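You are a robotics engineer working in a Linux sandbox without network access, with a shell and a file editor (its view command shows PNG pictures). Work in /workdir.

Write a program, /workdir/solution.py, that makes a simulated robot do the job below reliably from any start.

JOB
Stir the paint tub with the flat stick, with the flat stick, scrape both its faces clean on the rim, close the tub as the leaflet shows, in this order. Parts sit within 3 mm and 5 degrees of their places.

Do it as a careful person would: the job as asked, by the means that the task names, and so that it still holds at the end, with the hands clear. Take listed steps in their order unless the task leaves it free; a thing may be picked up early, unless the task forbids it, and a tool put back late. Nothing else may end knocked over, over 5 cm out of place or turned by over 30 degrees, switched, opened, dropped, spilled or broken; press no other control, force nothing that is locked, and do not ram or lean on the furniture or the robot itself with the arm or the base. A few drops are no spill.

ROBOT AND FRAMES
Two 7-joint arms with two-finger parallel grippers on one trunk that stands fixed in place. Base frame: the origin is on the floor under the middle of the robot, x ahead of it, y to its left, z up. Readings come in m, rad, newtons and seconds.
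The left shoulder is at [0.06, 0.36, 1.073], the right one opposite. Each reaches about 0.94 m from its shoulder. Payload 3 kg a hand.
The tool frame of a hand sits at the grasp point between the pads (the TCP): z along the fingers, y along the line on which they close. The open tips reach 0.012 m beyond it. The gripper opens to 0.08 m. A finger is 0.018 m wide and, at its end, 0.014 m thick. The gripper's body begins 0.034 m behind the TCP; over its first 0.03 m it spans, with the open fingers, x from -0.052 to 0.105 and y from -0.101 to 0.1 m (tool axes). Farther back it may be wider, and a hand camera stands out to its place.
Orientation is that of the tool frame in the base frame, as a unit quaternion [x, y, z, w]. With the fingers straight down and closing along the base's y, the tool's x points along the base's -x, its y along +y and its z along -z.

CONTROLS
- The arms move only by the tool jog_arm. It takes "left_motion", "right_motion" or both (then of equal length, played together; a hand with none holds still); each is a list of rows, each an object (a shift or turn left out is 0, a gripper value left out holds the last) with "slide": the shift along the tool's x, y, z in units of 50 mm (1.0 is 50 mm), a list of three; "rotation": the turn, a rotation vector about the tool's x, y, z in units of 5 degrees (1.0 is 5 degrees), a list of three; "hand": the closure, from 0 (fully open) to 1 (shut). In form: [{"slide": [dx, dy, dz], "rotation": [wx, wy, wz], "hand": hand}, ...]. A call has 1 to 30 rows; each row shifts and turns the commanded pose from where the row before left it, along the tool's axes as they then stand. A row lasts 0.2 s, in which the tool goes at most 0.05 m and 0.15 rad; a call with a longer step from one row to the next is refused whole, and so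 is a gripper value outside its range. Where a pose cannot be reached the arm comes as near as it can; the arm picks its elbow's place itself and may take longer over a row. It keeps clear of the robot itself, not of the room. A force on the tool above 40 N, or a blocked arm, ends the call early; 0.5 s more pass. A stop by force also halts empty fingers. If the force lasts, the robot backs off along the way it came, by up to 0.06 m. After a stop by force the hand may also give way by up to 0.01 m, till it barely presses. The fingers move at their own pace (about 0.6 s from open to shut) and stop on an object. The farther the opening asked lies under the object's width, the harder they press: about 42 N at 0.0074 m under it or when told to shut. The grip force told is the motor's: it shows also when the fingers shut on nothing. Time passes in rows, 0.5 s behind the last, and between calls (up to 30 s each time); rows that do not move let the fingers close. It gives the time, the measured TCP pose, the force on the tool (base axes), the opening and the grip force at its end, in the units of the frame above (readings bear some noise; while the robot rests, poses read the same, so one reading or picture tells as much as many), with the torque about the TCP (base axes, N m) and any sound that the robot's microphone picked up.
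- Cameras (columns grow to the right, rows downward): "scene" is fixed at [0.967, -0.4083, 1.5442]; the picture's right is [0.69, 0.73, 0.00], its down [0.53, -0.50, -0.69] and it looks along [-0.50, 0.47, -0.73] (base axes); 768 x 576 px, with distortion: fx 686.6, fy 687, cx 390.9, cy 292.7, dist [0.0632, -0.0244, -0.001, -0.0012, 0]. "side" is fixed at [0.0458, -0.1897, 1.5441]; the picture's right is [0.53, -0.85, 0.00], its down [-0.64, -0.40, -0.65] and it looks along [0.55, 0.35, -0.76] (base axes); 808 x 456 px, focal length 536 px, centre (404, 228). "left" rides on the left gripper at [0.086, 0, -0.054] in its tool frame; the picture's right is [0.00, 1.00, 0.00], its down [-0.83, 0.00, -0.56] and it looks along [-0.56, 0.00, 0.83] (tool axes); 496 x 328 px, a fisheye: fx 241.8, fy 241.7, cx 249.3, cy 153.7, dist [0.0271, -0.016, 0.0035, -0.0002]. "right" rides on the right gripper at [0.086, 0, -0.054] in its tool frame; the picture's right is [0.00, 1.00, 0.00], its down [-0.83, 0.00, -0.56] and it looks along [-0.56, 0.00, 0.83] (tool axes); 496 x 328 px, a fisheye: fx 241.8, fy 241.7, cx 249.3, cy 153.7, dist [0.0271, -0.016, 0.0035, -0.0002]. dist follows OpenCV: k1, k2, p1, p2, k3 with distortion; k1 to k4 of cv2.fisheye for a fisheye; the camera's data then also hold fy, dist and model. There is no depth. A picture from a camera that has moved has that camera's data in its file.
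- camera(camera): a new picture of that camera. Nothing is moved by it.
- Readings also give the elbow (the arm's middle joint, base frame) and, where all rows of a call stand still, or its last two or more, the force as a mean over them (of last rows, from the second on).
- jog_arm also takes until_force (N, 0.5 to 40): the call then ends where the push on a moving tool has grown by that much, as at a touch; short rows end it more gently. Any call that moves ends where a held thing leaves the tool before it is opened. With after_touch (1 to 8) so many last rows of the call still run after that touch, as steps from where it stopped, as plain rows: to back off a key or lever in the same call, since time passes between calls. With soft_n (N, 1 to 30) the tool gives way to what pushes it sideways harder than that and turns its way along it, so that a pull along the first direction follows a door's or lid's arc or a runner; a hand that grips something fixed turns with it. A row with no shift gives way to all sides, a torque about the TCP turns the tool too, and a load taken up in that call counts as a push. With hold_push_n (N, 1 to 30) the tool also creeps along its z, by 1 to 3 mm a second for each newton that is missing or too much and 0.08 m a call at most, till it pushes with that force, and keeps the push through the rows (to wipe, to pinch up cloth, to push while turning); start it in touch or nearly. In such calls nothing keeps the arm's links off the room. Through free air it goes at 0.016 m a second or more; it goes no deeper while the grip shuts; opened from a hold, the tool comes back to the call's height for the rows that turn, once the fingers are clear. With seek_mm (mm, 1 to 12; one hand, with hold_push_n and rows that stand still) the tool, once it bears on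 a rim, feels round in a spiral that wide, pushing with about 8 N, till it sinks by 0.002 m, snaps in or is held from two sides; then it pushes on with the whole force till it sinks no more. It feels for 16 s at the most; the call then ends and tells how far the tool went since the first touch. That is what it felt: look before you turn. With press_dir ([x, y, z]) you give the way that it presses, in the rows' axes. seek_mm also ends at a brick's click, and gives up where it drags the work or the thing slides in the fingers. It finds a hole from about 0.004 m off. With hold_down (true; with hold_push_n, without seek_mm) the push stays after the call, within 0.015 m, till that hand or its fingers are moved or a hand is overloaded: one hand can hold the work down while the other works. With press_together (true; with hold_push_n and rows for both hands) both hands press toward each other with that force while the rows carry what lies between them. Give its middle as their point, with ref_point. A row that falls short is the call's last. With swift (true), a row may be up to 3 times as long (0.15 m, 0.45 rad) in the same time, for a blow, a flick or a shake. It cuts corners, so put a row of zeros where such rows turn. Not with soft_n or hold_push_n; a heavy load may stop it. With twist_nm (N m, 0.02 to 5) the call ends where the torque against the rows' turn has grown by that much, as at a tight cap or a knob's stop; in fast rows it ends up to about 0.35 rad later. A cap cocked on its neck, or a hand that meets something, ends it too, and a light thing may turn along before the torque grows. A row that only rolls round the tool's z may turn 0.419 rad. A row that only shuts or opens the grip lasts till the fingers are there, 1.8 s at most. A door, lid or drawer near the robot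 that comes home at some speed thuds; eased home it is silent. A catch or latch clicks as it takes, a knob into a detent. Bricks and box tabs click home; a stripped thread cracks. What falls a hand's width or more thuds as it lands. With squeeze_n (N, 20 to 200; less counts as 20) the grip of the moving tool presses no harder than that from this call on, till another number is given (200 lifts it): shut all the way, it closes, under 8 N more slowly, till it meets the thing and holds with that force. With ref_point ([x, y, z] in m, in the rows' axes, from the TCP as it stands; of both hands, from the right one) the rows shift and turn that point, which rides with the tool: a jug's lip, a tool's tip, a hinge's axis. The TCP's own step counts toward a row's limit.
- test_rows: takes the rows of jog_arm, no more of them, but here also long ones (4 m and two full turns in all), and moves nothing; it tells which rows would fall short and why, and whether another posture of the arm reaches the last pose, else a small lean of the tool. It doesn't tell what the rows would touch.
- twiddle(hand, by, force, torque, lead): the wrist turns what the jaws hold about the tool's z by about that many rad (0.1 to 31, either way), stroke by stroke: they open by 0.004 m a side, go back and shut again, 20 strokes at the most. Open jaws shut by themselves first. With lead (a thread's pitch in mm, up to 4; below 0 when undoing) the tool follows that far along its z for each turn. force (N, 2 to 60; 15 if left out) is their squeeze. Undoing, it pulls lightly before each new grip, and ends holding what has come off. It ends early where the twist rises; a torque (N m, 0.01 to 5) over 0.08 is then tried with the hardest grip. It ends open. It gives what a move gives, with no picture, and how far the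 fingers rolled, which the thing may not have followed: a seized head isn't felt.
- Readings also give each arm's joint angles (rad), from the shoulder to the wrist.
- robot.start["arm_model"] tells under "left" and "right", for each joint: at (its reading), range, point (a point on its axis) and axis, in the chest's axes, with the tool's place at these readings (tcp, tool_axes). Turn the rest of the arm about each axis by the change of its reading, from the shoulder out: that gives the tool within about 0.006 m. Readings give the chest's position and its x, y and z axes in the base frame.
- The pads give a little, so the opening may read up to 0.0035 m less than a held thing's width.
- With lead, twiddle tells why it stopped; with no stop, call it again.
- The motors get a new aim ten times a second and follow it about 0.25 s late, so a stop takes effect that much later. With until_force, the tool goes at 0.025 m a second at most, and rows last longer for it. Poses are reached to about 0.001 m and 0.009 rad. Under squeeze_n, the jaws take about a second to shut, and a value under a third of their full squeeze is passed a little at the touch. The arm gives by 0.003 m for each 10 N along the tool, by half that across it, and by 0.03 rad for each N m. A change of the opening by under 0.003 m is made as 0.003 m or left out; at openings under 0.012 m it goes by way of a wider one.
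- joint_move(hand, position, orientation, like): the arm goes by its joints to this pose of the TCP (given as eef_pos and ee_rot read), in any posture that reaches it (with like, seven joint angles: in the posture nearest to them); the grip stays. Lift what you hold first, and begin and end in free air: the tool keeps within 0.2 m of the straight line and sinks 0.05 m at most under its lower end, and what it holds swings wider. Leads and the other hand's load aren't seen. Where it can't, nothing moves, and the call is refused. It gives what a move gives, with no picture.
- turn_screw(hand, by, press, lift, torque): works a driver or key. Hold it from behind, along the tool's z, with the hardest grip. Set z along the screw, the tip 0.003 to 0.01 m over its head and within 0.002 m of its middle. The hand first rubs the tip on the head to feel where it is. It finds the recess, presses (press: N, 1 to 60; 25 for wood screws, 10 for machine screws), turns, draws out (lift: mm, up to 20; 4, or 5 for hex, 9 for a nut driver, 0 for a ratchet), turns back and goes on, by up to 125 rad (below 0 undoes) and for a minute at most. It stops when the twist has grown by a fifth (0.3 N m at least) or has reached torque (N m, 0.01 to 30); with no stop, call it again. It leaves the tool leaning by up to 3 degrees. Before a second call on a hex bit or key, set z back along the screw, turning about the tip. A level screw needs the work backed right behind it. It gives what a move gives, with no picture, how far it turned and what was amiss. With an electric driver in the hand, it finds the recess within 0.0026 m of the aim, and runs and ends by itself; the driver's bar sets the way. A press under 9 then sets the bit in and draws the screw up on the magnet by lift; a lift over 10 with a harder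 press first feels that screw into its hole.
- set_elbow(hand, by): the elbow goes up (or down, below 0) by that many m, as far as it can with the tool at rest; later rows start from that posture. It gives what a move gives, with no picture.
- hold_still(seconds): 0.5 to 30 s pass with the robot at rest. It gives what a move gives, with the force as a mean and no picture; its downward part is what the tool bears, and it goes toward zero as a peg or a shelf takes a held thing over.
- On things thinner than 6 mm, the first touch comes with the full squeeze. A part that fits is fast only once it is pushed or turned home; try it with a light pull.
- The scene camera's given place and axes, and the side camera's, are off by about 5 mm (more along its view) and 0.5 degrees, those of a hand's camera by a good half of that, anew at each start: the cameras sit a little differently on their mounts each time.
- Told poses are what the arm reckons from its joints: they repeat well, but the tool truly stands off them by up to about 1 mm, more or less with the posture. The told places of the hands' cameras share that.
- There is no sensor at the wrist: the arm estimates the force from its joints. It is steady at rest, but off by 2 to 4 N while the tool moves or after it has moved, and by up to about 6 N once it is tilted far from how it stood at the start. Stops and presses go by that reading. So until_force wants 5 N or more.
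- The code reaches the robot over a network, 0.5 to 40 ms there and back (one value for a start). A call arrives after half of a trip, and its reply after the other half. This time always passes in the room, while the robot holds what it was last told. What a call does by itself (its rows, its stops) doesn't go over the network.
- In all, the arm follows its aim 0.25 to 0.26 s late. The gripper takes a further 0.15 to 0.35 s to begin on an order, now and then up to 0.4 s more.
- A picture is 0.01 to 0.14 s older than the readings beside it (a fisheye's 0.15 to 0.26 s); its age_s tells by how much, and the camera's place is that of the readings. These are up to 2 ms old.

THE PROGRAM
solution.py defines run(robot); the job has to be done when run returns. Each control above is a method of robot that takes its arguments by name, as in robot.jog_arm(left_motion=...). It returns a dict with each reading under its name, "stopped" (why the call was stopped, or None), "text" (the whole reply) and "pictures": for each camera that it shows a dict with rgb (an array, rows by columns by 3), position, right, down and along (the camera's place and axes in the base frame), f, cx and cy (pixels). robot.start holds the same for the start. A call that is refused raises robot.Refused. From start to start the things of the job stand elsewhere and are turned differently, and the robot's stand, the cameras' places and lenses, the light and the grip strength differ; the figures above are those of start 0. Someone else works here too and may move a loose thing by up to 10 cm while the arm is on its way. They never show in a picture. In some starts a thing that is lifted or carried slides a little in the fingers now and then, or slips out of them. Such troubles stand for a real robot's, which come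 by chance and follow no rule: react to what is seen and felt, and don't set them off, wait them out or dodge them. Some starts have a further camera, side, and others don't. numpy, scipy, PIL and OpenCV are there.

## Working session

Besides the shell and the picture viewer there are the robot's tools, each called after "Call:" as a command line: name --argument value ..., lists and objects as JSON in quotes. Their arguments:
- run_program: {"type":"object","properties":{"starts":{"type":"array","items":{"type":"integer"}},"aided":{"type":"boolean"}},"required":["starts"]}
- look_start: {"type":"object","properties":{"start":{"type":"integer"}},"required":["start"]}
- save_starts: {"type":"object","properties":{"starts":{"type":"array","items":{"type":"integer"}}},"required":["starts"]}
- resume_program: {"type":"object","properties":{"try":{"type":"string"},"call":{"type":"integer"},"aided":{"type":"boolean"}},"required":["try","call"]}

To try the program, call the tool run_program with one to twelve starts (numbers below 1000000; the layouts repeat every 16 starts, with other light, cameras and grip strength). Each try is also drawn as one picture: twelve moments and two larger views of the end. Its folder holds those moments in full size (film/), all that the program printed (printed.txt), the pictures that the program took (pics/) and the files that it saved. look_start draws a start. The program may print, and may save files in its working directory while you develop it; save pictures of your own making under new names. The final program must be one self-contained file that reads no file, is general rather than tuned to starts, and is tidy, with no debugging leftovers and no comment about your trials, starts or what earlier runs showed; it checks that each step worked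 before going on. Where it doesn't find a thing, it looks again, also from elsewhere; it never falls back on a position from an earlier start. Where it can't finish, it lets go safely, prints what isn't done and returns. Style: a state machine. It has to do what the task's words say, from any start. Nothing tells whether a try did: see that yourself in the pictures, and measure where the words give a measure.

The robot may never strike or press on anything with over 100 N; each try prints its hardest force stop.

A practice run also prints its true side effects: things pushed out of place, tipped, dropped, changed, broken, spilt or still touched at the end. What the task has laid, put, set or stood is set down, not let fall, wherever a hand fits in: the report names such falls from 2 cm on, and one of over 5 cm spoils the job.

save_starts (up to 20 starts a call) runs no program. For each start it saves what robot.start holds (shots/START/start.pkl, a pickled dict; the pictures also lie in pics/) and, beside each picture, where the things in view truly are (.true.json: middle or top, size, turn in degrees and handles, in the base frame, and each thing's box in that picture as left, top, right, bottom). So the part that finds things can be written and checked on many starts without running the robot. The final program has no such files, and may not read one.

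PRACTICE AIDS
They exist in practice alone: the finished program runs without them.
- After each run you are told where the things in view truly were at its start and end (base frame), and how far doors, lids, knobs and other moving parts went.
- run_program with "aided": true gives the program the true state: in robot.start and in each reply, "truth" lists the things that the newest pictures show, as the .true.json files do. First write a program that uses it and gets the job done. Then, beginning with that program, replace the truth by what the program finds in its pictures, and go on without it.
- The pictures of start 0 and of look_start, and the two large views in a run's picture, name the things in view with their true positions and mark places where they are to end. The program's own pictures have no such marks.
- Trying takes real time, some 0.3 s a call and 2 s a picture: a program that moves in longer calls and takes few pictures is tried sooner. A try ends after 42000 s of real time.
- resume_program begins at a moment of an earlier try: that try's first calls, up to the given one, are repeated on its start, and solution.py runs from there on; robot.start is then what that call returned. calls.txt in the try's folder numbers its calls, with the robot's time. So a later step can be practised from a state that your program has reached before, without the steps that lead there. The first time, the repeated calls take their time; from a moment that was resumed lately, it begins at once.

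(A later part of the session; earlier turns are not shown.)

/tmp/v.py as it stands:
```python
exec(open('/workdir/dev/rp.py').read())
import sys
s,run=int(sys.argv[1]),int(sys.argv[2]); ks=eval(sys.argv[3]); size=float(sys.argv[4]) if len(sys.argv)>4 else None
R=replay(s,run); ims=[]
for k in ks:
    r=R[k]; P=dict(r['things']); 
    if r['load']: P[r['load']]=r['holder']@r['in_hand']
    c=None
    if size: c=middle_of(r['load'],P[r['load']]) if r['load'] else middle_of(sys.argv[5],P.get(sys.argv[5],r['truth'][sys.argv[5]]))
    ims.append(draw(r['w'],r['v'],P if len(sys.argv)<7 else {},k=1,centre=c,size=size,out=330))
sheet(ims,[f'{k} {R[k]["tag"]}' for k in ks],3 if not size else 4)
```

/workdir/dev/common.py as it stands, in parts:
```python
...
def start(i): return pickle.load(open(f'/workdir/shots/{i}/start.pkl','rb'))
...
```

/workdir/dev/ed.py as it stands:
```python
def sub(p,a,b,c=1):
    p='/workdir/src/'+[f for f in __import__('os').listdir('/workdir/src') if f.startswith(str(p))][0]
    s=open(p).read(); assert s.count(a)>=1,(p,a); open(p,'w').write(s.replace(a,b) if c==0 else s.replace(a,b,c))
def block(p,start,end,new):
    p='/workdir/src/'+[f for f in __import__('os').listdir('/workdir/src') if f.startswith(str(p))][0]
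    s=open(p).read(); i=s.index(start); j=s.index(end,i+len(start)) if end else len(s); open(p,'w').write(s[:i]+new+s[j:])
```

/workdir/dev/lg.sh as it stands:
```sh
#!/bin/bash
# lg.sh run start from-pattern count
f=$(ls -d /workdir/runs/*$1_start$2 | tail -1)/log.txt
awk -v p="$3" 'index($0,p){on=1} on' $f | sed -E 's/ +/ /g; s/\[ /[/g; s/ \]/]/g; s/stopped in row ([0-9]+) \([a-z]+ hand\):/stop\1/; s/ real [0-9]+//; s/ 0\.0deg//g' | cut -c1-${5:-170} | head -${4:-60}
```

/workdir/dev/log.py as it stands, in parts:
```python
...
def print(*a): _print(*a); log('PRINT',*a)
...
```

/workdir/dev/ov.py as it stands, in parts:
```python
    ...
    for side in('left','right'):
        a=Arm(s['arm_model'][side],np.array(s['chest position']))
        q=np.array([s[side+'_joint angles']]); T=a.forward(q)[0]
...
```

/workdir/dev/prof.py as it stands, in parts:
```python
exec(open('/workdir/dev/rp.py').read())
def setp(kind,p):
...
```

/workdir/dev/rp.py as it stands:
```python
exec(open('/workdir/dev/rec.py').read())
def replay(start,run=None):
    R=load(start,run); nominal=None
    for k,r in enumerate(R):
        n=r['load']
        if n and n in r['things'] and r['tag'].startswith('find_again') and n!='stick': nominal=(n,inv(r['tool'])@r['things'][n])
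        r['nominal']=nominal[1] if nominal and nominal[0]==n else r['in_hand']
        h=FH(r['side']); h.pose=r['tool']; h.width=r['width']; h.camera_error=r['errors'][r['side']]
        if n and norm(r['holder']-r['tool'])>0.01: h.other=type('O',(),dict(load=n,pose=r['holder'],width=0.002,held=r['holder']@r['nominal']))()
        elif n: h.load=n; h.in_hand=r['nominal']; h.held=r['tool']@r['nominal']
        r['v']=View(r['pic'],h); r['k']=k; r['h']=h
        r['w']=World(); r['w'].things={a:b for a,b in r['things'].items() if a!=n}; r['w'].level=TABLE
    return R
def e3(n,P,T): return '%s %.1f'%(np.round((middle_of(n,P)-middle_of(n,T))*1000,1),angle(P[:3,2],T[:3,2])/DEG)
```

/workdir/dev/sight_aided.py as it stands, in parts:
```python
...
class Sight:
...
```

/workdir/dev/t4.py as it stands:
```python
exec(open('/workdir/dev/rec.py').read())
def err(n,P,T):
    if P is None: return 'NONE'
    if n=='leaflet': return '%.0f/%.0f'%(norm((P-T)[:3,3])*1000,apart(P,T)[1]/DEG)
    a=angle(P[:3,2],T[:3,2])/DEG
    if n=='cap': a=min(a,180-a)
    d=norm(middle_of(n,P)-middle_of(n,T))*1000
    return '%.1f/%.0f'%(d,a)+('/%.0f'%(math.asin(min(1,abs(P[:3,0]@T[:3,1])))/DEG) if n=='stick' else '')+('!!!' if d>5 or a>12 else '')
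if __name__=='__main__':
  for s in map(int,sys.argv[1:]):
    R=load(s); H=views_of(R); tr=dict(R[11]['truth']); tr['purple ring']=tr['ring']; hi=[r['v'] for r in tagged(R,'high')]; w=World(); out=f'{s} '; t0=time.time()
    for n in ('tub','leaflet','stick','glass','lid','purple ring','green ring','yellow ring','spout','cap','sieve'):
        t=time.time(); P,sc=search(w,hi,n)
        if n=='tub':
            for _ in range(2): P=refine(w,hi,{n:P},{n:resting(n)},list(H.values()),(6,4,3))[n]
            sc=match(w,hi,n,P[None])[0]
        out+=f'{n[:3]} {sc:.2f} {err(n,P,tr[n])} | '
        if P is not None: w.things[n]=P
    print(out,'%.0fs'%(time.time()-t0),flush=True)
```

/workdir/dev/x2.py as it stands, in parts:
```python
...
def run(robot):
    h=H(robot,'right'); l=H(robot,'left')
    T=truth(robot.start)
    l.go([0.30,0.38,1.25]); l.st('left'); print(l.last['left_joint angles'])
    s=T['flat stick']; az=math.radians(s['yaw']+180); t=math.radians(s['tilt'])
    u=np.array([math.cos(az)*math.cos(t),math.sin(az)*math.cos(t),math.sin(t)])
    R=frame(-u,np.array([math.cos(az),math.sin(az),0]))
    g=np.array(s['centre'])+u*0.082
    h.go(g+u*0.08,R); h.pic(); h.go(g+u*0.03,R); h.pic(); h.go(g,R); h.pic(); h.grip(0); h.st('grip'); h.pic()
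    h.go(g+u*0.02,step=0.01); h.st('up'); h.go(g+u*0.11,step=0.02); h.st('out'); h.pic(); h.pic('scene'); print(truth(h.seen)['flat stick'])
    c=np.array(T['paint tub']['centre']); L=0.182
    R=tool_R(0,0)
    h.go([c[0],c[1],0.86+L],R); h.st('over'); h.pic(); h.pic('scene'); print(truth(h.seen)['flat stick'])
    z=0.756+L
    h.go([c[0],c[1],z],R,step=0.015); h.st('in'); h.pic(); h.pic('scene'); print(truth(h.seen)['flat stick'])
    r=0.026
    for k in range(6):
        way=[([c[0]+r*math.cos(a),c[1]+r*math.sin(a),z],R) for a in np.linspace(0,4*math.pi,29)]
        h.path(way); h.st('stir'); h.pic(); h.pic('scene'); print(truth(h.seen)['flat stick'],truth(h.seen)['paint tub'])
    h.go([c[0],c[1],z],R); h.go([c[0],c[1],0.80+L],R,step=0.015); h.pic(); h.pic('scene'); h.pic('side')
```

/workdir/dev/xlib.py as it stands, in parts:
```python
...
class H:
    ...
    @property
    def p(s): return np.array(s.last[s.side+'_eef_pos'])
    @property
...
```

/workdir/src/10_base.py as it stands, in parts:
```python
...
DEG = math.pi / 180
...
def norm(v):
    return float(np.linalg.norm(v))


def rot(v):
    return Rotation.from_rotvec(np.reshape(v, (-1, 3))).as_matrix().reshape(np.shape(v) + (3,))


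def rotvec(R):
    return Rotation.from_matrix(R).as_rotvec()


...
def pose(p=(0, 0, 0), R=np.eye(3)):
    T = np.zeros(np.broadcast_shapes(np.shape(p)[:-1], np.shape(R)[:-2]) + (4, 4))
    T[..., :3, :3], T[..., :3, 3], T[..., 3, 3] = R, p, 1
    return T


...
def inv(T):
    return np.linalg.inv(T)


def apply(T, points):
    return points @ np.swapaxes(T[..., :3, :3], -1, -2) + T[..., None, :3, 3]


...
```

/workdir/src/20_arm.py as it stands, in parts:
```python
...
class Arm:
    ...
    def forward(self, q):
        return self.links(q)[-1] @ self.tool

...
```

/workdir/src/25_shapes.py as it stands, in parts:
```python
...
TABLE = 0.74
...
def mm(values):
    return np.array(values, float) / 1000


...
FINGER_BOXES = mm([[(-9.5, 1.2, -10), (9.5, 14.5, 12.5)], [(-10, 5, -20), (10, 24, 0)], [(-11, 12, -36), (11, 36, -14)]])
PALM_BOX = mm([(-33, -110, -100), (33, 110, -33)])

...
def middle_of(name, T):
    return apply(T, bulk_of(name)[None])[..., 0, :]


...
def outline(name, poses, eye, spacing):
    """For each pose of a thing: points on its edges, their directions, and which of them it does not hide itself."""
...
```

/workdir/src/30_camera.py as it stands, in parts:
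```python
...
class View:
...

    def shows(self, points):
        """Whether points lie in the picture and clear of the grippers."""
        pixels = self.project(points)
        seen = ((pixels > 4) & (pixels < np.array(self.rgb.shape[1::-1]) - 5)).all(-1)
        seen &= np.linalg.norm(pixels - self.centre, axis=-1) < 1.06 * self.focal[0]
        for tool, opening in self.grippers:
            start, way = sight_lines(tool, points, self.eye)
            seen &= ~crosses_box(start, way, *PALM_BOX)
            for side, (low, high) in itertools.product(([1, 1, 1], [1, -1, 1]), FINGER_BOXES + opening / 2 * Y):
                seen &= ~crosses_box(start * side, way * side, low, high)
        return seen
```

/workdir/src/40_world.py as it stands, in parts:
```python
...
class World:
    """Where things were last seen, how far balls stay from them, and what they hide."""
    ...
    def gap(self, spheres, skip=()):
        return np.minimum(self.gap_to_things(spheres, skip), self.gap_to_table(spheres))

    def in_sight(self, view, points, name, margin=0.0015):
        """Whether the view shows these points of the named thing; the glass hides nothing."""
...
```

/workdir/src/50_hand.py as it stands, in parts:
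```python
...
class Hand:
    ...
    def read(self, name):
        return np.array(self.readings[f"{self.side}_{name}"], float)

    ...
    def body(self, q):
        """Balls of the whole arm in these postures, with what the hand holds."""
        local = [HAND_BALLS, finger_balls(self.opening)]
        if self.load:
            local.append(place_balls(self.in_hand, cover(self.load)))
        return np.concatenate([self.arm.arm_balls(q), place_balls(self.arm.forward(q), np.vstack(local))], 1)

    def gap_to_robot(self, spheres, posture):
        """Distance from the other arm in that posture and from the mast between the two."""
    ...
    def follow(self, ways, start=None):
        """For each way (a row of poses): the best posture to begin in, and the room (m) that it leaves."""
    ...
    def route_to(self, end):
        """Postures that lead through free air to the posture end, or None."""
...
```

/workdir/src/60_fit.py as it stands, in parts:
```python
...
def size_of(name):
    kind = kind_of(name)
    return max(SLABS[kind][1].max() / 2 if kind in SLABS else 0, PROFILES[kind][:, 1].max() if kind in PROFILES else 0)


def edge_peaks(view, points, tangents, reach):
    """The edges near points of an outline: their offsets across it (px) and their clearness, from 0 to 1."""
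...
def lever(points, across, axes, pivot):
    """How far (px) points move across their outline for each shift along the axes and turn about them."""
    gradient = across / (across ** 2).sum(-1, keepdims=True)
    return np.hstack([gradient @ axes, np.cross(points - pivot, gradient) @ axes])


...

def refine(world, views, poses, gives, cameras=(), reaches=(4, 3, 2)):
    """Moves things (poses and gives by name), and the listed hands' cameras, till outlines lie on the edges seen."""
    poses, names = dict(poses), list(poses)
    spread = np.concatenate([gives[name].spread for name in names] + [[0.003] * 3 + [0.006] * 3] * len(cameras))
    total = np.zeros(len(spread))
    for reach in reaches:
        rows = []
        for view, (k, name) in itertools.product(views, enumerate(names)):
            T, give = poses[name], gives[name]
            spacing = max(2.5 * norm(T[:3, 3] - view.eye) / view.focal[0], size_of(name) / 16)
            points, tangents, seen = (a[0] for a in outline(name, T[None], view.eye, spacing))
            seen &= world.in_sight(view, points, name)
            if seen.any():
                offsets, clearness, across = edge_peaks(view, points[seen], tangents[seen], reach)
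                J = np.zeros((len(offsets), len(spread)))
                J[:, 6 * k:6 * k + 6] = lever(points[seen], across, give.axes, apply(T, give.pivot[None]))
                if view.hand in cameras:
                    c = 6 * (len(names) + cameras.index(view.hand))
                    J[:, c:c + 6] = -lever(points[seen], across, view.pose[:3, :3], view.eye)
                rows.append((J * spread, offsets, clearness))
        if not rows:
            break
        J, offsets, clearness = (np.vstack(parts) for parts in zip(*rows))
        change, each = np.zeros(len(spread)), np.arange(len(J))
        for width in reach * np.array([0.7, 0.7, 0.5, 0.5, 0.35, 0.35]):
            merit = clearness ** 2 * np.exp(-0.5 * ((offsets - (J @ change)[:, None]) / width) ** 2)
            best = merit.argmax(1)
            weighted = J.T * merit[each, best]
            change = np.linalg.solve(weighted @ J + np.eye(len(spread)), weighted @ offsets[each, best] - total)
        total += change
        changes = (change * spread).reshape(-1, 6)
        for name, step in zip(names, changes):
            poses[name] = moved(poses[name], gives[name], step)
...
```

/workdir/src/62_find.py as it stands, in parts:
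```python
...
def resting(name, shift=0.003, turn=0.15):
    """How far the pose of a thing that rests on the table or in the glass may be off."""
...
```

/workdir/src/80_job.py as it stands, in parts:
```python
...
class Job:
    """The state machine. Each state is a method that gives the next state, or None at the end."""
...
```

```bash
cd /workdir; ls shots | tr '\n' ' '; cat > /tmp/r1.py <<'E'
exec(open('/workdir/dev/rp.py').read())
R=replay(48,23); r=R[24]
class Rb: start=start(0)
J=Job(Rb); w=J.world; w.things={k:v for k,v in r['things'].items()}; w.level=TABLE
L,Rh=J.hands
print(Rb.start['chest position'], list(w.things))
def setp(h,T,q):
    h.readings[h.side+'_eef_pos']=T[:3,3]; h.readings[h.side+'_ee_rot']=Rotation.from_matrix(T[:3,:3]).as_quat(); h.readings[h.side+'_joint angles']=q
L.load='stick'; L.in_hand=r['in_hand']; L.opening=0.002
q,room=L.follow(r['holder'][None,None]); setp(L,r['holder'],q[0]); print(q,room)
q,room=Rh.follow(r['tool'][None,None]); setp(Rh,r['tool'],q[0]); print(q,room)
print(r['tool'],r['holder'])
self=Rh
routes=np.array([[q[0],Rh.rest]])
s = np.linspace(0, 1, 13)[:, None]
q = (routes[:, :-1, None] * (1 - s) + routes[:, 1:, None] * s).reshape(-1, 7)
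spheres, tool = self.body(q), self.arm.forward(q)[:, :3, 3]
print(self.world.gap(spheres, skip=(self.load,)))
print(self.gap_to_robot(spheres[:, spheres[0, :, 3] > 0.03], self.other.joints) - 0.02)
print(np.linalg.norm(tool[:, :2] - self.arm.shoulder[:2], axis=1) - 0.18)
print(tool)
for i in range(5): print(Rh.route_to(Rh.rest))
E
python /tmp/r1.py
```

```text
0 1 10 11 12 13 14 15 2 3 4 5 6 7 8 9 [0.0, -0.0, 1.073] ['tub', 'leaflet', 'glass', 'lid', 'purple ring', 'green ring', 'yellow ring', 'spout', 'cap', 'sieve', 'stick']
[[ 0.6063  0.1864 -0.003   1.8666 -0.0116  1.0888 -1.2931]] [0.1038]
[[ 0.7973 -0.3727  0.0029  2.632  -0.6951  0.4608  1.105 ]] [0.0131]
[[-0.8045 -0.2567  0.5357  0.3988]
 [-0.2142  0.9665  0.1414 -0.0233]
 [-0.5541 -0.001  -0.8325  1.0666]
 [ 0.      0.      0.      1.    ]] [[ 0.325   0.9457  0.0058  0.56  ]
 [ 0.9457 -0.325   0.0091  0.0175]
 [ 0.0105  0.0026 -0.9999  1.0561]
 [ 0.      0.      0.      1.    ]]
[0.0759 0.0722 0.0704 0.0631 0.0577 0.0548 0.0543 0.0563 0.0608 0.0677 0.077  0.0796 0.068 ]
[ 0.0231  0.0095 -0.0064 -0.0087  0.0102  0.0404  0.0747  0.1095  0.1436  0.1639  0.1666  0.1677  0.1671]
[0.2976 0.2905 0.2804 0.2677 0.2525 0.235  0.2153 0.1938 0.1704 0.1454 0.1189 0.091  0.0619]
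[[ 0.3988 -0.0233  1.0666]
 [ 0.4255 -0.0638  1.0869]
 [ 0.4442 -0.1063  1.1063]
 [ 0.4551 -0.1494  1.1246]
 [ 0.4583 -0.1916  1.1419]
 [ 0.4546 -0.2315  1.158 ]
 [ 0.4446 -0.2683  1.1732]
 [ 0.4291 -0.301   1.1874]
 [ 0.409  -0.329   1.2008]
 [ 0.3853 -0.352   1.2137]
 [ 0.3588 -0.3698  1.2261]
 [ 0.3301 -0.3825  1.2382]
 [ 0.3    -0.39    1.25  ]]
[[ 0.7973 -0.3727  0.0029  2.632  -0.6951  0.4608  1.105 ]
 [ 0.4202 -0.7565 -0.0519  2.7072 -0.5629  1.5159  0.9004]
 [-0.014  -0.9228 -0.0532  2.2633 -0.0435  1.8003 -0.056 ]
 [-0.0162 -0.9725 -0.0562  2.3949 -0.0469  1.7184 -0.0547]]
[[ 0.7973 -0.3727  0.0029  2.632  -0.6951  0.4608  1.105 ]
 [ 0.455   0.1451 -0.0866  2.735   0.0504  1.1505  0.5506]
 [-0.0121 -0.8653 -0.0509  2.123  -0.0407  1.883  -0.0576]
 [-0.0162 -0.9725 -0.0562  2.3949 -0.0469  1.7184 -0.0547]]
[[ 0.7973 -0.3727  0.0029  2.632  -0.6951  0.4608  1.105 ]
 [-0.1013 -0.8401  0.4244  2.855  -0.5726  1.5102  0.1956]
 [-0.014  -0.9228 -0.0532  2.2633 -0.0435  1.8003 -0.056 ]
 [-0.0162 -0.9725 -0.0562  2.3949 -0.0469  1.7184 -0.0547]]
[[ 0.7973 -0.3727  0.0029  2.632  -0.6951  0.4608  1.105 ]
 [ 0.3944 -0.6877  0.0106  2.7351 -0.2426  1.1137  0.6312]
 [-0.0162 -0.9725 -0.0562  2.3949 -0.0469  1.7184 -0.0547]]
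None
```

```bash
cd /workdir; dev/lg.sh 023 51 "> take_part ['sieve']" 45; dev/lg.sh 023 48 "> take_part ['cap']" 60
```

```text
> take_part ['sieve'] t 339.3
 fit #56-57 sieve 0.46 [0.8096 0.067 0.74] err [1.6 2. 0.]
 take left cost 0.95 lean -30 skew 0 roll 0 
 settle #58 sieve 0.72 moved [0.1 -3.8 0.] err [1.7 -1.7 0.]
 settle #59 sieve 0.69 moved [0.5 -2.2 0.] err [2.2 -3.9 0.]
 width 0.0287 grip 25.8
> fit_part ['sieve'] t 371.5
 settle #60 sieve 0.25 moved [0. -0.1 0.5] err [-0.2 -3.9 0.9] 0.4deg
 fit #60 sieve 0.45 [0.8113 0.061 0.8103] err [1.4 -4. 1.3] 0.4deg
 held #60 was 0.18 err [-0.2 -3.8 0.4] 0.4deg CHANGED [-0.5 1.6 -0.8] 0deg
PRINT Trying again: no clear way for the left arm.
> recover ['sieve'] t 371.5
> fit_part ['sieve'] t 374.8
 settle #61 sieve 0.50 moved [0.2 0.1 0.2] err [1.6 -3.4 0.8] 0.3deg
 fit #61 sieve 0.51 [0.8116 0.0614 0.9008] err [1.7 -3.6 0.8] 0.3deg
 held #61 was 0.44 err [1.4 -3.4 0.6] 0.3deg 
 settle #62 sieve 0.49 moved [0.2 0.1 0.2] err [2.1 -2.7 1.4] 0.1deg
 fit #62 sieve 0.52 [0.5114 0.0181 0.9075] err [2.4 -2.9 1.5] 0.1deg
 held #62 was 0.45 err [1.9 -2.8 1.2] 0.1deg 
 settle #62 lid 0.62 moved [3. -0.7 0.] err [2.9 -0.5 -0.5]
 settle #63 sieve 0.44 moved [0.3 0. 0.] err [2.3 -3.4 1.6] 0.2deg
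 fit #63 sieve 0.50 [0.5147 0.0176 0.8656] err [2.6 -3.4 1.6] 0.2deg
 held #63 was 0.38 err [2. -3.5 1.5] 0.2deg 
 settle #63 lid 0.59 moved [0.4 1.2 0.] err [3.4 0.7 -0.5]
 settle #64 sieve 0.45 moved [0.3 -0. 0.2] err [1.9 -3.3 0.9] 0.2deg
 fit #64 sieve 0.49 [0.5153 0.0187 0.8661] err [2.2 -3.3 1.1] 0.2deg
 held #64 was 0.39 err [1.6 -3.3 0.7] 0.2deg 
 settle #64 lid 0.60 moved [-0.2 0.1 0.] err [3.2 0.9 -0.5]
 l t 385.3 [0.5126 0.0186 0.8927] F [-0.3 0. 0.6] w 0.0287 stop5 the force on the too 
 l t 402.5 [0.5107 0.0118 0.8782] F [-0.8 1.5 0.] w 0.0282 stop5 it sank and bears ag ['the left tool went since the first touch: [-0.002, -0.0066, -0.0143]']
 l t 403.6 [0.5106 0.0119 0.8783] F [-1.7 1.2 -0.1] w 0.0282 stop3 the force on the too 
> leave_part ['sieve'] t 403.6
 settle #65 sieve 0.55 moved [-1.2 0. 1.] 0.5deg err [3. -0.1 1.] 0.5deg
> review ['spout'] t 406.1
 fit #66-68 tub 0.48 [0.5104 0.0208 0.746] err [0.4 1.8 -0.]
 fit #66-68 glass 0.46 [0.6745 0.0085 0.74] err [1.5 -0.5 0.]
> take_part ['spout'] t 412.8
 fit #69-70 spout 0.76 [0.5666 -0.1356 0.7605] err [0.3 0.8 0.5]
 take right cost 2.93 lean -70 skew 0 roll -15 
 settle #71 spout 0.80 moved [-0.5 -0.1 0.] 0.3deg err [-0.3 0.7 0.5] 0.3deg
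 settle #72 spout 0.75 moved [0.4 0.1 0.] 0.2deg err [0.1 0.8 0.5] 0.6deg
 width 0.0397 grip 26.1
> fit_part ['spout'] t 440.3
 settle #73 spout 0.60 moved [0.7 -0.4 0.5] err [11.5 5. 0.5] 84.4deg
 fit #73 spout 0.65 [0.5654 -0.1351 0.8299] err [10.8 5.4 -0.1] 84.4deg
> take_part ['cap'] t 492.6
 fit #82-83 cap 0.41 [0.7097 -0.0754 0.7484] err [47. 10.4 0.4] 157.5deg
 hollowness 0.006
 hollowness 0.510
 take left cost 2.13 lean 90 skew 0 roll 0 
 settle #84 cap 0.02 moved [0. 0. 0.] err [47. 10.4 0.4] 22.6deg
PRINT Trying again: the cap is not where it was.
> recover ['cap'] t 514.9
> review ['cap'] t 521.7
 fit #85-87 tub 0.49 [0.5602 0.0184 0.746] err [-0.8 0.4 -0.]
 fit #85-87 glass 0.46 [0.687 0.0717 0.74] err [2. -0.3 0.]
 fit #85-90 cap 0.64 [0.6541 -0.0921 0.7484] err [2.1 -1.3 0.4] 88.7deg
> take_part ['cap'] t 541.8
 fit #91-92 cap 0.74 [0.6699 -0.1022 0.7484] err [0. -0.8 0.4] 91.2deg
 hollowness 0.340
 hollowness 0.052
 take right cost 2.23 lean -90 skew 0 roll 0 staged
 settle #93 cap 0.85 moved [1.2 0.5 0.] 1.2deg err [1.2 -0.4 0.4] 90.1deg
 settle #94 cap 0.82 moved [0.1 0.6 0.] 0.1deg err [1.3 0.2 0.4] 90.0deg
 width 0.016 grip 31.4
> lay_part ['cap'] t 569.6
 settle #95 cap 0.64 moved [0.3 0.6 -0.] err [0.8 0.2 -0.3] 90.1deg
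 fit #95 cap 0.66 [0.6708 -0.1001 0.8177] err [1.1 0.5 -0.3] 90.1deg
 held #95 was 0.50 err [0.5 -0.4 -0.3] 90.1deg 
 r t 579.9 [0.388 -0.0271 0.7532] F [-0.2 -0.6 0.1] w 0.016 stop14 the force on the t 
> review ['cap'] t 582.5
 fit #96-98 tub 0.54 [0.561 0.0167 0.746] err [-0. -1.3 -0.]
 fit #96-98 glass 0.43 [0.688 0.0723 0.74] err [3. 0.3 0.]
> take_part ['cap'] t 591.2
 fit #99-100 cap 0.64 [0.3821 -0.0278 0.7484] err [1.1 -0.5 0.4] 90.9deg
 hollowness 0.073
 hollowness 0.530
 take left cost 0.66 lean -50 skew 0 roll 0 
 settle #101 cap 0.60 moved [0.5 1.3 0.] 0.3deg err [1.6 0.8 0.4] 89.4deg
 settle #102 cap 0.72 moved [1. 0.9 0.] 0.1deg err [2.6 1.7 0.4] 89.4deg
 width 0.0158 grip 31.0
> fit_part ['cap'] t 619.2
 settle #103 cap 0.59 moved [-0.3 -0.3 0.2] err [2.9 1.8 0.] 89.1deg
 fit #103 cap 0.60 [0.4022 -0.0151 0.8211] err [3.2 1.7 2.1] 89.1deg
 held #103 was 0.47 err [3.2 2. -0.1] 89.1deg 
 settle #104 cap 0.38 moved [0.1 0.1 -0.] err [0.5 -0. -2.6] 1.0deg
 fit #104 cap 0.56 [0.5613 0.0167 0.9545] err [0.3 -0.3 -1.] 1.0deg
 held #104 was 0.37 err [0.4 -0.1 -2.6] 1.0deg 
 settle #104 spout 0.78 moved [-0.4 3.5 0.] err [-0.2 2.6 -0.5]
 settle #105 cap 0.50 moved [0.1 0.3 0.5] err [0.2 -0. -2.1] 1.1deg
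 fit #105 cap 0.47 [0.5602 0.0206 0.9067] err [0.2 -0.4 -0.8] 1.1deg
 held #105 was 0.40 err [0.2 -0.3 -2.6] 1.1deg 
 settle #105 spout 0.39 moved [0.2 -0.6 0.] err [-0. 2. -0.5]
 l t 633.6 [0.5591 0.0261 0.898] F [-0.4 -1.2 1.7] w 0.0158 stop10 the force on the to 
PRINT Trying again: the cap does not go home from this grasp.
> recover ['cap'] t 645.2
> lay_part ['cap'] t 647.6
 settle #106 cap 0.37 moved [0.3 0.3 0.4] err [1.1 0.7 -2.2] 2.1deg
 fit #106 cap 0.53 [0.561 0.0194 0.902] err [1. 0.5 -0.5] 2.1deg
 held #106 was 0.44 err [0.9 0.4 -2.7] 2.1deg 
PRINT Trying again: no place to lay the cap down.
> recover ['cap'] t 647.6
> lay_part ['cap'] t 648.5
 settle #107 cap 0.42 moved [0.3 0.3 0.5] err [0.1 0.6 -2.3] 2.1deg
 fit #107 cap 0.47 [0.5609 0.0192 0.9006] err [-0.2 0.3 -1.9] 2.1deg
```

```bash
cd /workdir; ls -lt /tmp/*.py | head; cat /tmp/a.py; echo ----; cat /tmp/p.py; echo ----; cat /tmp/c.py; ls -la runs/*/rec.pkl | awk '{print $9, int($5/1e6)}' | tr '\n' ' '
```

```text
-rw-r--r-- 1 agent agent  1135 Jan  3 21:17 /tmp/r1.py
-rw-r--r-- 1 agent agent  1499 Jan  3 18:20 /tmp/s.py
-rw-r--r-- 1 agent agent   601 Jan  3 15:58 /tmp/v.py
-rw-r--r-- 1 agent agent   824 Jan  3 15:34 /tmp/h.py
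-rw-r--r-- 1 agent agent  1089 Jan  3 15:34 /tmp/e.py
-rw-r--r-- 1 agent agent 90976 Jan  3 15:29 /tmp/solution_dev_old.py
-rw-r--r-- 1 agent agent   399 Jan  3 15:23 /tmp/c.py
-rw-r--r-- 1 agent agent   571 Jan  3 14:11 /tmp/b.py
-rw-r--r-- 1 agent agent  1075 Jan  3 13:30 /tmp/a.py
-rw-r--r-- 1 agent agent   895 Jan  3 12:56 /tmp/t.py
exec(open('/workdir/dev/t4.py').read().split("if __name__")[0])
for s in map(int,sys.argv[1:]):
    R=load(s); H=views_of(R); tr=dict(R[11]['truth']); tr['purple ring']=tr['ring']; vs=[r['v'] for r in R[:12]]; hi=vs[:6]; w=World(); out=f'{s} '; t0=time.time(); cams=list(H.values())
    for n in ('tub','leaflet','stick','glass'):
        P,sc=search(w,hi,n)
        if n=='tub': P=refine(w,hi,{n:P},{n:resting(n,0.01)},cams,(7,5,3))[n]
        w.things[n]=P; out+=f'{n[:3]} {sc:.2f} {err(n,P,tr[n])[:4]} '
    w.things.update(refine(w,vs,{'tub':w.things['tub']},{'tub':resting('tub',0.01)},cams,(8,6,4,3,2))); out+='|| '
    sc={}
    for n in ('leaflet','stick','glass','lid','purple ring','green ring','yellow ring','spout','cap','sieve'):
        w.things[n],sc[n]=search(w,vs,n)
    w.things.update(refine(w,vs,w.things,{n:resting(n) for n in w.things},cams,(3,2,2)))
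    for n,P in w.things.items(): out+=f'{n[:3]} {match(w,vs,n,P[None])[0]:.2f} {err(n,P,tr[n])}|'
    print(out,ring_in_leaflet(w,vs)[:3],'%.2f'%pale_share(w,vs[1]),'%.0fs'%(time.time()-t0),flush=True)
----
import re
s=open('/workdir/src/10_base.py').read()
if 'namedtuple' not in s: s=s.replace("import math\n","import math\nfrom collections import namedtuple\n")
open('/workdir/src/10_base.py','w').write(s)
----
exec(open('/workdir/dev/rp.py').read())
R=replay(53,20); ims=[]; n='cap'
for i in (119,120,124,125):
    r=R[i]; T=R[126]['things'][n]; ims.append(draw(r['w'],r['v'],{n:T},centre=middle_of(n,T),size=0.025,out=380))
R=replay(51,20); n='spout'
for i in (85,86,87,88):
    r=R[i]; T=R[87]['things'][n]; ims.append(draw(r['w'],r['v'],{n:T},centre=middle_of(n,T),size=0.045,out=380))
sheet(ims,['']*8,4)
runs/015_start16/rec.pkl 16 runs/016_start17/rec.pkl 12 runs/016_start18/rec.pkl 15 runs/016_start19/rec.pkl 10 runs/016_start20/rec.pkl 12 runs/016_start21/rec.pkl 14 runs/016_start22/rec.pkl 15 runs/017_start32/rec.pkl 3 runs/017_start33/rec.pkl 2 runs/017_start34/rec.pkl 3 runs/017_start35/rec.pkl 2 runs/017_start36/rec.pkl 2 runs/017_start37/rec.pkl 2 runs/017_start38/rec.pkl 2 runs/017_start39/rec.pkl 2 runs/018_start40/rec.pkl 2 runs/018_start41/rec.pkl 2 runs/018_start42/rec.pkl 2 runs/018_start43/rec.pkl 2 runs/018_start44/rec.pkl 2 runs/018_start45/rec.pkl 2 runs/018_start46/rec.pkl 2 runs/018_start47/rec.pkl 3 runs/019_start48/rec.pkl 17 runs/020_start50/rec.pkl 39 runs/020_start51/rec.pkl 31 runs/020_start52/rec.pkl 23 runs/020_start53/rec.pkl 40 runs/023_start48/rec.pkl 27 runs/023_start51/rec.pkl 25 runs/025_start54/rec.pkl 4 runs/025_start55/rec.pkl 4 runs/025_start56/rec.pkl 4 runs/025_start57/rec.pkl 4 runs/025_start58/rec.pkl 4 runs/025_start59/rec.pkl 4 runs/025_start60/rec.pkl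 4 runs/025_start61/rec.pkl 4 runs/025_start62/rec.pkl 4 runs/025_start63/rec.pkl 4 
```

```bash
cd /workdir; cat /tmp/s.py; cp /tmp/v.py dev/v.py; cp /tmp/a.py dev/a.py; git status 2>&1 | head -2; mkdir -p bak; cp -r src bak/src_ctx5
```

```text
exec(open('/workdir/dev/rp.py').read())
# average the finger picture over all calibrated cameras, resampled on the planes x=+9 and x=-9 of the tool
ys=np.arange(30,62,0.1)/1000; zs=np.arange(18,-16,-0.1)/1000
acc={9:[], -9:[]}; rows=[]
for s in range(54,64):
    R=replay(s,25)
    for r in R: r['v'].hand.camera_error=R[-1]['errors'][r['side']]
    for side in ('left','right'):
        rs=[r for r in R if r['side']==side and r['width']>0.079]
        for x in acc:
            for m in (1,-1):
                P=np.stack(np.broadcast_arrays(x/1000,m*ys[None],zs[:,None]),-1)
                acc[x].append(np.median([r['v'].sample(r['v'].rgb,P@r['tool'][:3,:3].T+r['tool'][:3,3]) for r in rs],0))
        es=[]
        for r in rs:
            if r['tag'].startswith('close'):
                n=r['tag'][6:]; T=r['truth'][n]; P=refine(r['w'],[r['v']],{n:r['things'][n]},{n:resting(n,0.002)},reaches=(6,4,2))[n]
                es.append(r['tool'][:3,:3].T@(P-T)[:3,3]*1000)
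        print(s,side,len(es),'close error in tool xy',np.round(np.mean(es,0)[:2],1),'sd',np.round(np.std(es,0)[:2],1))
ims=[]
for x in acc:
    im=np.mean(acc[x],0); im=(255*(im/im.max())**0.6).astype(np.uint8)[:,:,::-1].copy(); im=cv2.resize(im,None,fx=1.6,fy=1.6)
    for y in range(30,62,2): cv2.line(im,(int((y-30)*16),0),(int((y-30)*16),12 if y%10 else 30),(0,255,0))
    for z in range(18,-16,-2): cv2.line(im,(0,int((18-z)*16)),(12 if z%10 else 30,int((18-z)*16)),(0,255,0))
    ims.append(im)
sheet(ims,['','',],2)
bash: line 31: git: command not found
```

```bash
cd /workdir; cat > /tmp/e1.py <<'E'
exec(open('/workdir/dev/ed.py').read())
sub(25,'''PALM_BOX =''','''PAD_EDGES = mm([[(9, 2, 9.1), (9, 8, 9.1)], [(9, 9.3, -3.5), (9, 9.3, 7.5)], [(-7, 9.3, -5), (7, 9.3, -5)],
                [(-9, 2, -5), (-9, 8, -5)], [(-9, 0.6, -4), (-9, 0.6, 1)]])
PALM_BOX =''')
sub(30,'''    def shows(self, points):''','''    def pad_lines(self):
        """Points and directions on the edges of the pads of this camera's own hand."""
        tool, opening = self.grippers[0]
        ends = apply(tool, np.vstack([(PAD_EDGES + opening / 2 * Y) * [1, side, 1] for side in (1, -1)]))
        return np.vstack(np.linspace(ends[:, 0], ends[:, 1], 3)), np.tile(ends[:, 1] - ends[:, 0], (3, 1))

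    def shows(self, points):''')
block(60,'''    for reach in reaches:
        rows = []''','''        if not rows:''','''    for reach in reaches:
        rows = []
        for view in views:
            lines = {None: view.pad_lines()} if pads and view.hand in cameras else {}
            for name, T in poses.items():
                spacing = max(2.5 * norm(T[:3, 3] - view.eye) / view.focal[0], size_of(name) / 16)
                points, tangents, seen = (a[0] for a in outline(name, T[None], view.eye, spacing))
                seen &= world.in_sight(view, points, name)
                if seen.any():
                    lines[name] = points[seen], tangents[seen]
            for name, (points, tangents) in lines.items():
                offsets, clearness, across = edge_peaks(view, points, tangents, reach)
                J = np.zeros((len(points), len(names) + len(cameras), 6))
                if name:
                    give = gives[name]
                    J[:, names.index(name)] = lever(points, across, give.axes, apply(poses[name], give.pivot[None]))
                if view.hand in cameras:
                    J[:, len(names) + cameras.index(view.hand)] = -lever(points, across, view.pose[:3, :3], view.eye)
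                rows.append((J.reshape(len(points), -1) * spread, offsets, clearness))
''')
sub(60,"cameras=(), reaches=(4, 3, 2)):","cameras=(), reaches=(4, 3, 2), pads=False):")
E
python /tmp/e1.py; cat > /tmp/s2.py <<'E'
exec(open('/workdir/dev/rp.py').read())
# per-edge offsets after a 3-dof shift fit of each camera on the pads only
allres=[]; shifts=[]
for s in range(54,64):
    R=replay(s,25)
    for side in ('left','right'):
        rs=[r for r in R if r['side']==side and r['width']>0.079]; h=rs[0]['h']; h.camera_error=R[-1]['errors'][side]; E0=h.camera_error
        for r in rs: r['v'].hand=h
        refine(r['w'],[r['v'] for r in rs],{},{},[h],(6,4,3,2,2),True)
        res=[]
        for r in rs:
            v=r['v']; p,t=v.pad_lines(); o,c,ac=edge_peaks(v,p,t,2); b=(c*np.exp(-o**2/2)).argmax(1); i=np.arange(len(o))
            res.append(np.c_[np.where(c[i,b]>0.3,o[i,b],np.nan),c[i,b]])
        res=np.nanmedian(np.array(res).reshape(-1,10,2),0); allres.append(res)
        v=rs[0]['v']; M=inv(rs[0]['tool'])@v.told; d=(M@h.camera_error@inv(E0)@inv(M))[:3,3]*1000; shifts.append(d)
        print(s,side,'tcp shift',np.round(d,1),'res',np.round(res[:,0],1),'clear',np.round(res[:,1],1))
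print(np.nanmean(allres,0).T,np.nanstd(allres,0).T,np.mean(shifts,0),np.std(shifts,0))
E
python /tmp/s2.py 2>&1 | grep -v Warn; python /tmp/s.py | head -20
```

```text
54 left tcp shift [-0.6 -0.6 -0.3] res [-0.3  0.2 -0.2  0.6 -0.3  0.4 -0.3  0.4 -0.6  0.3] clear [1.  1.  0.9 1.  1.  0.9 1.  0.9 1.  1. ]
54 right tcp shift [-0.9 -0.1 -0.6] res [-0.4  0.3 -0.1  0.6 -0.3  0.4 -0.3  0.1 -0.5  0.4] clear [1.  1.  1.  1.  1.  1.  1.  0.9 1.  1. ]
55 left tcp shift [ 0.2 -0.2  0.1] res [-0.3  0.4 -0.4  0.7 -0.4  0.2 -0.2  0.3 -0.8  0.6] clear [1.  1.  1.  1.  1.  0.9 1.  0.9 1.  1. ]
55 right tcp shift [ 0.5 -0.2  0.2] res [-0.4  0.2 -0.2  0.5 -0.2  0.3 -0.1  0.2 -0.4  0.3] clear [0.9 1.  0.9 1.  1.  1.  1.  0.9 1.  1. ]
56 left tcp shift [-0.3 -0.5 -0.4] res [-0.4  0.3 -0.2  0.5 -0.5  0.3 -0.3  0.4 -0.7  0.4] clear [1.  1.  1.  1.  1.  0.9 1.  1.  1.  1. ]
56 right tcp shift [0.5 1.  0.1] res [-0.3  0.2 -0.3  0.5 -0.4  0.1 -0.4  0.5 -0.4  0.3] clear [1. 1. 1. 1. 1. 1. 1. 1. 1. 1.]
57 left tcp shift [-1.3 -0.4 -0.8] res [-0.2  0.1 -0.3  0.5 -0.2  0.2 -0.1  0.2 -0.5  0.3] clear [0.9 1.  0.9 1.  1.  0.9 1.  0.9 0.9 0.9]
57 right tcp shift [0.5 0.5 0.6] res [-0.6  0.2  0.   0.6 -0.8  0.5 -0.5  0.1 -0.5  0.7] clear [1. 1. 1. 1. 1. 1. 1. 1. 1. 1.]
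58 left tcp shift [-0.3 -0.2 -0.1] res [-0.2  0.4 -0.2  1.  -0.5  0.4 -0.4  0.3 -0.8  0.5] clear [1. 1. 1. 1. 1. 1. 1. 1. 1. 1.]
58 right tcp shift [-0.3  0.6 -0.1] res [-0.4  0.1 -0.2  0.7 -0.5  0.2 -0.1  0.3 -0.4  0.2] clear [0.9 0.9 0.9 1.  1.  0.9 1.  0.9 0.9 1. ]
59 left tcp shift [-0.3 -0.3  0.2] res [-0.3  0.3 -0.4  0.6 -0.3  0.4 -0.2  0.2 -0.6  0.4] clear [0.9 1.  0.9 1.  1.  0.9 1.  0.9 1.  0.9]
59 right tcp shift [ 0.5  0.4 -0.8] res [-0.3  0.1 -0.1  0.5 -0.1  0.3 -0.2  0.2 -0.4  0.3] clear [0.9 1.  0.9 1.  0.9 1.  0.9 0.9 1.  1. ]
60 left tcp shift [-0.3 -2.3  1.3] res [-0.3  0.2 -0.4  0.6 -0.5  0.4 -0.3  0.1 -0.8  0.4] clear [1.  1.  1.  1.  1.  0.9 1.  1.  1.  1. ]
60 right tcp shift [ 0.7  0.2 -0.6] res [-0.3  0.4 -0.3  0.8 -0.6  0.3 -0.3  0.3 -0.6  0.5] clear [1. 1. 1. 1. 1. 1. 1. 1. 1. 1.]
61 left tcp shift [ 0.8 -1.4 -1. ] res [-0.1  0.2 -0.6  0.4 -0.2  0.2 -0.3  0.4 -0.5  0.2] clear [1.  0.9 0.9 1.  1.  0.9 0.9 0.9 1.  0.9]
61 right tcp shift [ 0.6 -0.6 -0.7] res [-0.6  0.2 -0.2  0.7 -0.7  0.6 -0.2  0.2 -0.6  0.5] clear [0.9 1.  1.  1.  1.  1.  1.  1.  1.  1. ]
62 left tcp shift [-1.3 -0.8  0.3] res [-0.4  0.3 -0.2  0.5 -0.7  0.5 -0.2  0.3 -0.6  0.5] clear [1. 1. 1. 1. 1. 1. 1. 1. 1. 1.]
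62 right tcp shift [0.9 2.1 1. ] res [-0.5  0.2 -0.   0.8 -0.6  0.3 -0.3  0.3 -0.4  0.4] clear [0.9 1.  1.  1.  0.9 1.  1.  0.9 1.  1. ]
63 left tcp shift [ 0.3  0.3 -0.1] res [-0.5  0.1 -0.1  0.5 -0.5  0.5 -0.   0.  -0.8  0.4] clear [1.  1.  0.9 1.  1.  1.  1.  0.9 1.  1. ]
63 right tcp shift [ 0.3  1.  -0.4] res [-0.5  0.1 -0.   0.8 -0.5  0.1 -0.2  0.3 -0.5  0.4] clear [0.9 1.  0.9 0.9 0.9 0.9 1.  0.9 1.  1. ]
[[-0.3574  0.2198 -0.2168  0.616  -0.4339  0.3299 -0.2428  0.2531 -0.5747  0.401 ]
 [ 0.95    0.9653  0.951   0.9688  0.9579  0.9489  0.9662  0.9442  0.9673  0.9614]] [[0.1357 0.0975 0.1348 0.147  0.1763 0.1401 0.1045 0.1169 0.1438 0.1322]
 [0.0218 0.011  0.0172 0.0118 0.0199 0.0254 0.0111 0.0193 0.0235 0.0182]] [ 0.0172 -0.0761 -0.1044] [0.649  0.911  0.5917]
54 left 4 close error in tool xy [0.7 0.8] sd [0.8 0.3]
54 right 4 close error in tool xy [1.3 0.3] sd [0.2 0.5]
55 left 4 close error in tool xy [-0.5  0. ] sd [0.4 0.5]
55 right 4 close error in tool xy [-0.  -0.1] sd [0.7 0.6]
56 left 4 close error in tool xy [0.6 0.7] sd [0.1 0.2]
56 right 4 close error in tool xy [-0.6 -0.8] sd [0.4 0.1]
57 left 4 close error in tool xy [1.5 0.5] sd [0.4 0.4]
57 right 4 close error in tool xy [-0.8 -0.6] sd [0.4 0.6]
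58 left 4 close error in tool xy [0.  0.2] sd [0.5 0.7]
58 right 4 close error in tool xy [ 0.2 -0.3] sd [0.4 0.4]
59 left 4 close error in tool xy [0.2 0.4] sd [0.2 0.6]
59 right 4 close error in tool xy [ 0.3 -0.5] sd [0.7 0.3]
60 left 4 close error in tool xy [-0.8  1.9] sd [1.  0.5]
60 right 4 close error in tool xy [-0.5  0.3] sd [0.4 0.2]
61 left 4 close error in tool xy [0.3 1.3] sd [0.3 0.3]
61 right 4 close error in tool xy [0.  0.5] sd [0.4 0.3]
62 left 4 close error in tool xy [0.8 0.7] sd [0.7 0.5]
62 right 4 close error in tool xy [-1.5 -2.1] sd [0.4 0.2]
63 left 4 close error in tool xy [ 0.6 -0.4] sd [0.5 0.2]
63 right 4 close error in tool xy [-0.2 -1.4] sd [0.3 0.4]
```

```bash
cd /workdir; cat > /tmp/s3.py <<'E'
exec(open('/workdir/dev/rp.py').read())
R=replay(54,25); r=R[-1]; v=r['v']; p,t=v.pad_lines(); o,c,ac=edge_peaks(v,p,t,2)
res=np.array([-0.3574,0.2198,-0.2168,0.616,-0.4339,0.3299,-0.2428,0.2531,-0.5747,0.401])
a=(ac@r['tool'][:3,:3])[10:20]*1000
for k,ax in zip(range(10),[2,1,1,2,1]*2):
    g=a[k]/(a[k]@a[k]); print(k,'xyz'[ax],round(res[k]/g[ax],2),np.round(g,2))
E
python /tmp/s3.py
```

```text
0 z 0.21 [-1.38  0.   -1.74]
1 y 0.12 [ 1.21  1.91 -0.  ]
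2 y -0.14 [ 0.    1.53 -1.57]
3 z -0.33 [-0.93  0.   -1.87]
4 y -0.23 [ 0.81  1.92 -0.  ]
5 z 0.19 [1.38 0.   1.74]
6 y -0.13 [-1.21  1.91 -0.  ]
7 y 0.17 [-0.    1.52  1.57]
8 z -0.31 [0.93 0.   1.87]
9 y 0.21 [-0.82  1.92  0.  ]
```

```bash
cd /workdir; cat > /tmp/e1.py <<'E'
exec(open('/workdir/dev/ed.py').read())
block(25,'PAD_EDGES =','PALM_BOX =','''PAD_EDGES = mm([[(9, 2, 9.3), (9, 8, 9.3)], [(9, 9.4, -3.5), (9, 9.4, 7.5)], [(-7, 9.15, -5), (7, 9.15, -5)],
                [(-9, 2, -5.3), (-9, 8, -5.3)], [(-9, 0.4, -4), (-9, 0.4, 1)]])
''')
E
python /tmp/e1.py; cat > /tmp/s4.py <<'E'
exec(open('/workdir/dev/rp.py').read())
mode=sys.argv[1]; allE=[]; allT=[]
for s in range(54,64):
    R=replay(s,25); H={}
    for r in R: r['v'].hand=H.setdefault(r['side'],r['h'])
    for h in H.values(): h.camera_error=pose()
    cams=list(H.values()); vs=[r['v'] for r in R[:12]]
    w=World(); w.things=dict(R[6]['things']); S=Sight(w,cams)
    def adj(views,names,shift,reaches,pads): w.things.update(refine(w,views,{n:w.things[n] for n in names},{n:resting(n,shift) for n in names},cams,reaches,pads))
    if mode=='c': adj(vs[:6],[],0.01,(12,8,5,3,2),True)
    adj(vs[:6],['tub'],0.01,(7,5,3),mode in 'bc')
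    adj(vs,['tub'],0.01,(8,6,4,3,2),mode in 'bc')
    w.things.update({n:T for n,T in R[-1]['things'].items() if n!='tub'})
    adj(vs,list(w.things),0.003,(5,3,2,2) if mode=='a' else (3,2,2),mode!='n')
    out='%d tub %s'%(s,np.round((w.things['tub']-R[-1]['truth']['tub'])[:2,3]*1000,1)); allT+=[(middle_of(n,T)-middle_of(n,R[-1]['truth'][n]))[:2]*1000 for n,T in w.things.items() if n in('tub','glass','lid','purple ring','sieve')]
    for side in H:
        es=[]
        for r in R:
            if r['tag'].startswith('close') and r['side']==side:
                n=r['tag'][6:]; T=r['truth'][n]; P=refine(r['w'],[r['v']],{n:r['things'][n]},{n:resting(n,0.002)},reaches=(6,4,2))[n]
                es.append(r['tool'][:3,:3].T@(P-T)[:3,3]*1000); v=r['v']
        p,t=v.pad_lines(); o,c,ac=edge_peaks(v,p,t,6); b=(c*np.exp(-o**2/8)).argmax(1); i=np.arange(len(o))
        E=H[side].camera_error
        out+=' | %s %s sd %s pad %.2f cam %s %s'%(side[0],np.round(np.mean(es,0)[:2],1),np.round(np.std(es,0)[:2],1),np.median(np.abs(o[i,b])),np.round(E[:3,3]*1000,1),np.round(rotvec(E[:3,:3])/DEG,1)); allE+=es
    print(out,flush=True)
print(mode,'rms close',np.sqrt(np.mean(np.square(allE),0)),'things',np.sqrt(np.mean(np.square(allT),0)))
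E
export OMP_NUM_THREADS=1; (python /tmp/s4.py n | tail -1; python /tmp/s4.py a | tail -1) & (python /tmp/s4.py b; python /tmp/s4.py c | tail -1); wait
```

```text
54 tub [-0.1 -0.5] | l [0.1 0.3] sd [0.8 0.3] pad 0.54 cam [1.3 0.2 2.9] [-0.   0.2  0.1] | r [0.2 0.1] sd [0.3 0.5] pad 0.69 cam [0.8 0.6 0.7] [0.2 0.4 0.2]
55 tub [ 0.1 -0.5] | l [-0.3 -0.2] sd [0.4 0.5] pad 0.85 cam [ 2.8  2.5 -2.8] [-0.   0.1  0.1] | r [ 0.4 -0.4] sd [0.7 0.6] pad 0.67 cam [0.6 2.5 0.3] [ 0.2 -0.2  0. ]
56 tub [ 0.4 -0.3] | l [0.1 0.3] sd [0.1 0.2] pad 0.31 cam [ -2.2  -2.4 -12.8] [-0.  -0.  -0.1] | r [-0.2 -0.1] sd [0.4 0.1] pad 0.28 cam [ 0.9  1.5 -0.3] [-0.1  0.3  0.1]
57 tub [-0.3 -0.4] | l [-0.1  0. ] sd [0.4 0.4] pad 0.48 cam [ 1.9 -2.5 -0.5] [ 0.4  0.3 -0. ] | r [ 0.  -0.2] sd [0.4 0.6] pad 0.47 cam [-1.2 -3.2 -0.9] [-0.1  0.1  0.3]
58 tub [0.2 0.3] | l [-0.2 -0. ] sd [0.5 0.7] pad 0.54 cam [ 0.3 -2.  -4.6] [-0.2  0.2  0.2] | r [-0.2  0.2] sd [0.4 0.4] pad 0.60 cam [-0.2 -0.4  3.4] [0.2 0.3 0.1]
59 tub [ 0.2 -0.5] | l [0.3 0.1] sd [0.2 0.6] pad 0.35 cam [ 1.4  0.5 -0.4] [-0.2 -0.1 -0. ] | r [-0.1 -0.1] sd [0.7 0.4] pad 0.30 cam [ 1.2 -0.1  4.8] [ 0.1 -0.1  0.6]
60 tub [0.8 0. ] | l [0.6 0.4] sd [1.  0.5] pad 0.71 cam [ 2.9 -4.  -3.7] [-0.3 -0.1  0.1] | r [-0.3  0.6] sd [0.4 0.2] pad 0.30 cam [2.9 5.1 2. ] [-0.3  0.3  0.1]
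61 tub [ 0.5 -0.2] | l [ 0.1 -0.1] sd [0.3 0.3] pad 0.24 cam [-0.7  3.4 -0. ] [ 0.2  0.2 -0.1] | r [-0.1  0. ] sd [0.4 0.2] pad 0.45 cam [-2.3 -0.7  3.9] [-0.2  0.2  0.1]
62 tub [-0.   0.8] | l [0.2 0.2] sd [0.7 0.5] pad 0.53 cam [ 1.1 -0.6 -3.3] [-0.3 -0.1  0.1] | r [ 0.1 -0.1] sd [0.4 0.2] pad 0.52 cam [-1.8 -1.2 -0.5] [-0.2  0.4  0.3]
n rms close [0.8792 0.9889 0.4995] things [9.8322 0.8946]
63 tub [-0.1  0.6] | l [ 0.8 -0.2] sd [0.5 0.2] pad 0.37 cam [-0.7 -1.3  5.8] [-0.2 -0.2  0.2] | r [-0.3 -0.6] sd [0.3 0.4] pad 0.29 cam [-3.  -0.2 -3.6] [ 0.1  0.5 -0.2]
b rms close [0.5879 0.5007 0.4998] things [9.8314 0.8954]
c rms close [0.5882 0.501  0.4998] things [9.8309 0.8953]
a rms close [0.5963 0.512  0.4998] things [9.8299 0.8994]
```

```bash
cd /workdir; cat > /tmp/s5.py <<'E'
exec(open('/workdir/dev/rp.py').read())
rg=np.random.default_rng(1); out={}
for s in range(54,64):
    R=replay(s,25); H={}
    for r in R: r['v'].hand=H.setdefault(r['side'],r['h'])
    for side,h in H.items():
        vs=[r['v'] for r in R[:6] if r['side']==side]; h.camera_error=R[-1]['errors'][side]; refine(R[0]['w'],vs,{},{},[h],(6,4,3,2),True); E=h.camera_error
        M=inv(vs[0].grippers[0][0])@vs[0].told
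        for k in range(12):
            d=rg.normal(0,[0.0035,0.0035,0.007]); P=pose(d,rot(rg.normal(0,0.005,3)))
            for reaches in ((7,5,3),(12,8,5,3,2),(16,12,8,5,3),(24,16,10,6,3)):
                h.camera_error=E@P; refine(R[0]['w'],vs,{},{},[h],reaches,True)
                e=norm((M@h.camera_error@inv(E)@inv(M))[:3,3])*1000; out.setdefault(reaches,[]).append((norm(d[:2])*1000,abs(d[2])*1000,e))
for k,v in out.items():
    v=np.array(v); bad=v[v[:,2]>1]; print(k,len(bad),len(v),np.round(bad[np.argsort(bad[:,0])][:6],1).tolist())
E
python /tmp/s5.py
```

```text
(7, 5, 3) 133 240 [[0.3, 17.4, 14.6], [0.5, 10.0, 9.8], [1.0, 6.9, 6.8], [1.1, 9.9, 9.4], [1.1, 12.4, 8.4], [1.6, 14.5, 14.1]]
(12, 8, 5, 3, 2) 61 240 [[0.3, 17.4, 15.0], [1.1, 12.4, 4.6], [1.6, 14.5, 5.0], [1.6, 12.0, 8.1], [2.5, 17.2, 10.3], [2.5, 8.5, 4.9]]
(16, 12, 8, 5, 3) 32 240 [[0.3, 17.4, 29.1], [2.5, 17.2, 11.2], [2.7, 18.0, 4.9], [3.0, 12.5, 9.0], [3.4, 12.1, 17.9], [3.7, 21.6, 14.6]]
(24, 16, 10, 6, 3) 24 240 [[0.3, 17.4, 24.7], [2.5, 17.2, 11.4], [3.7, 21.6, 19.6], [4.2, 12.8, 27.5], [4.4, 12.0, 14.4], [5.1, 11.7, 13.7]]
```

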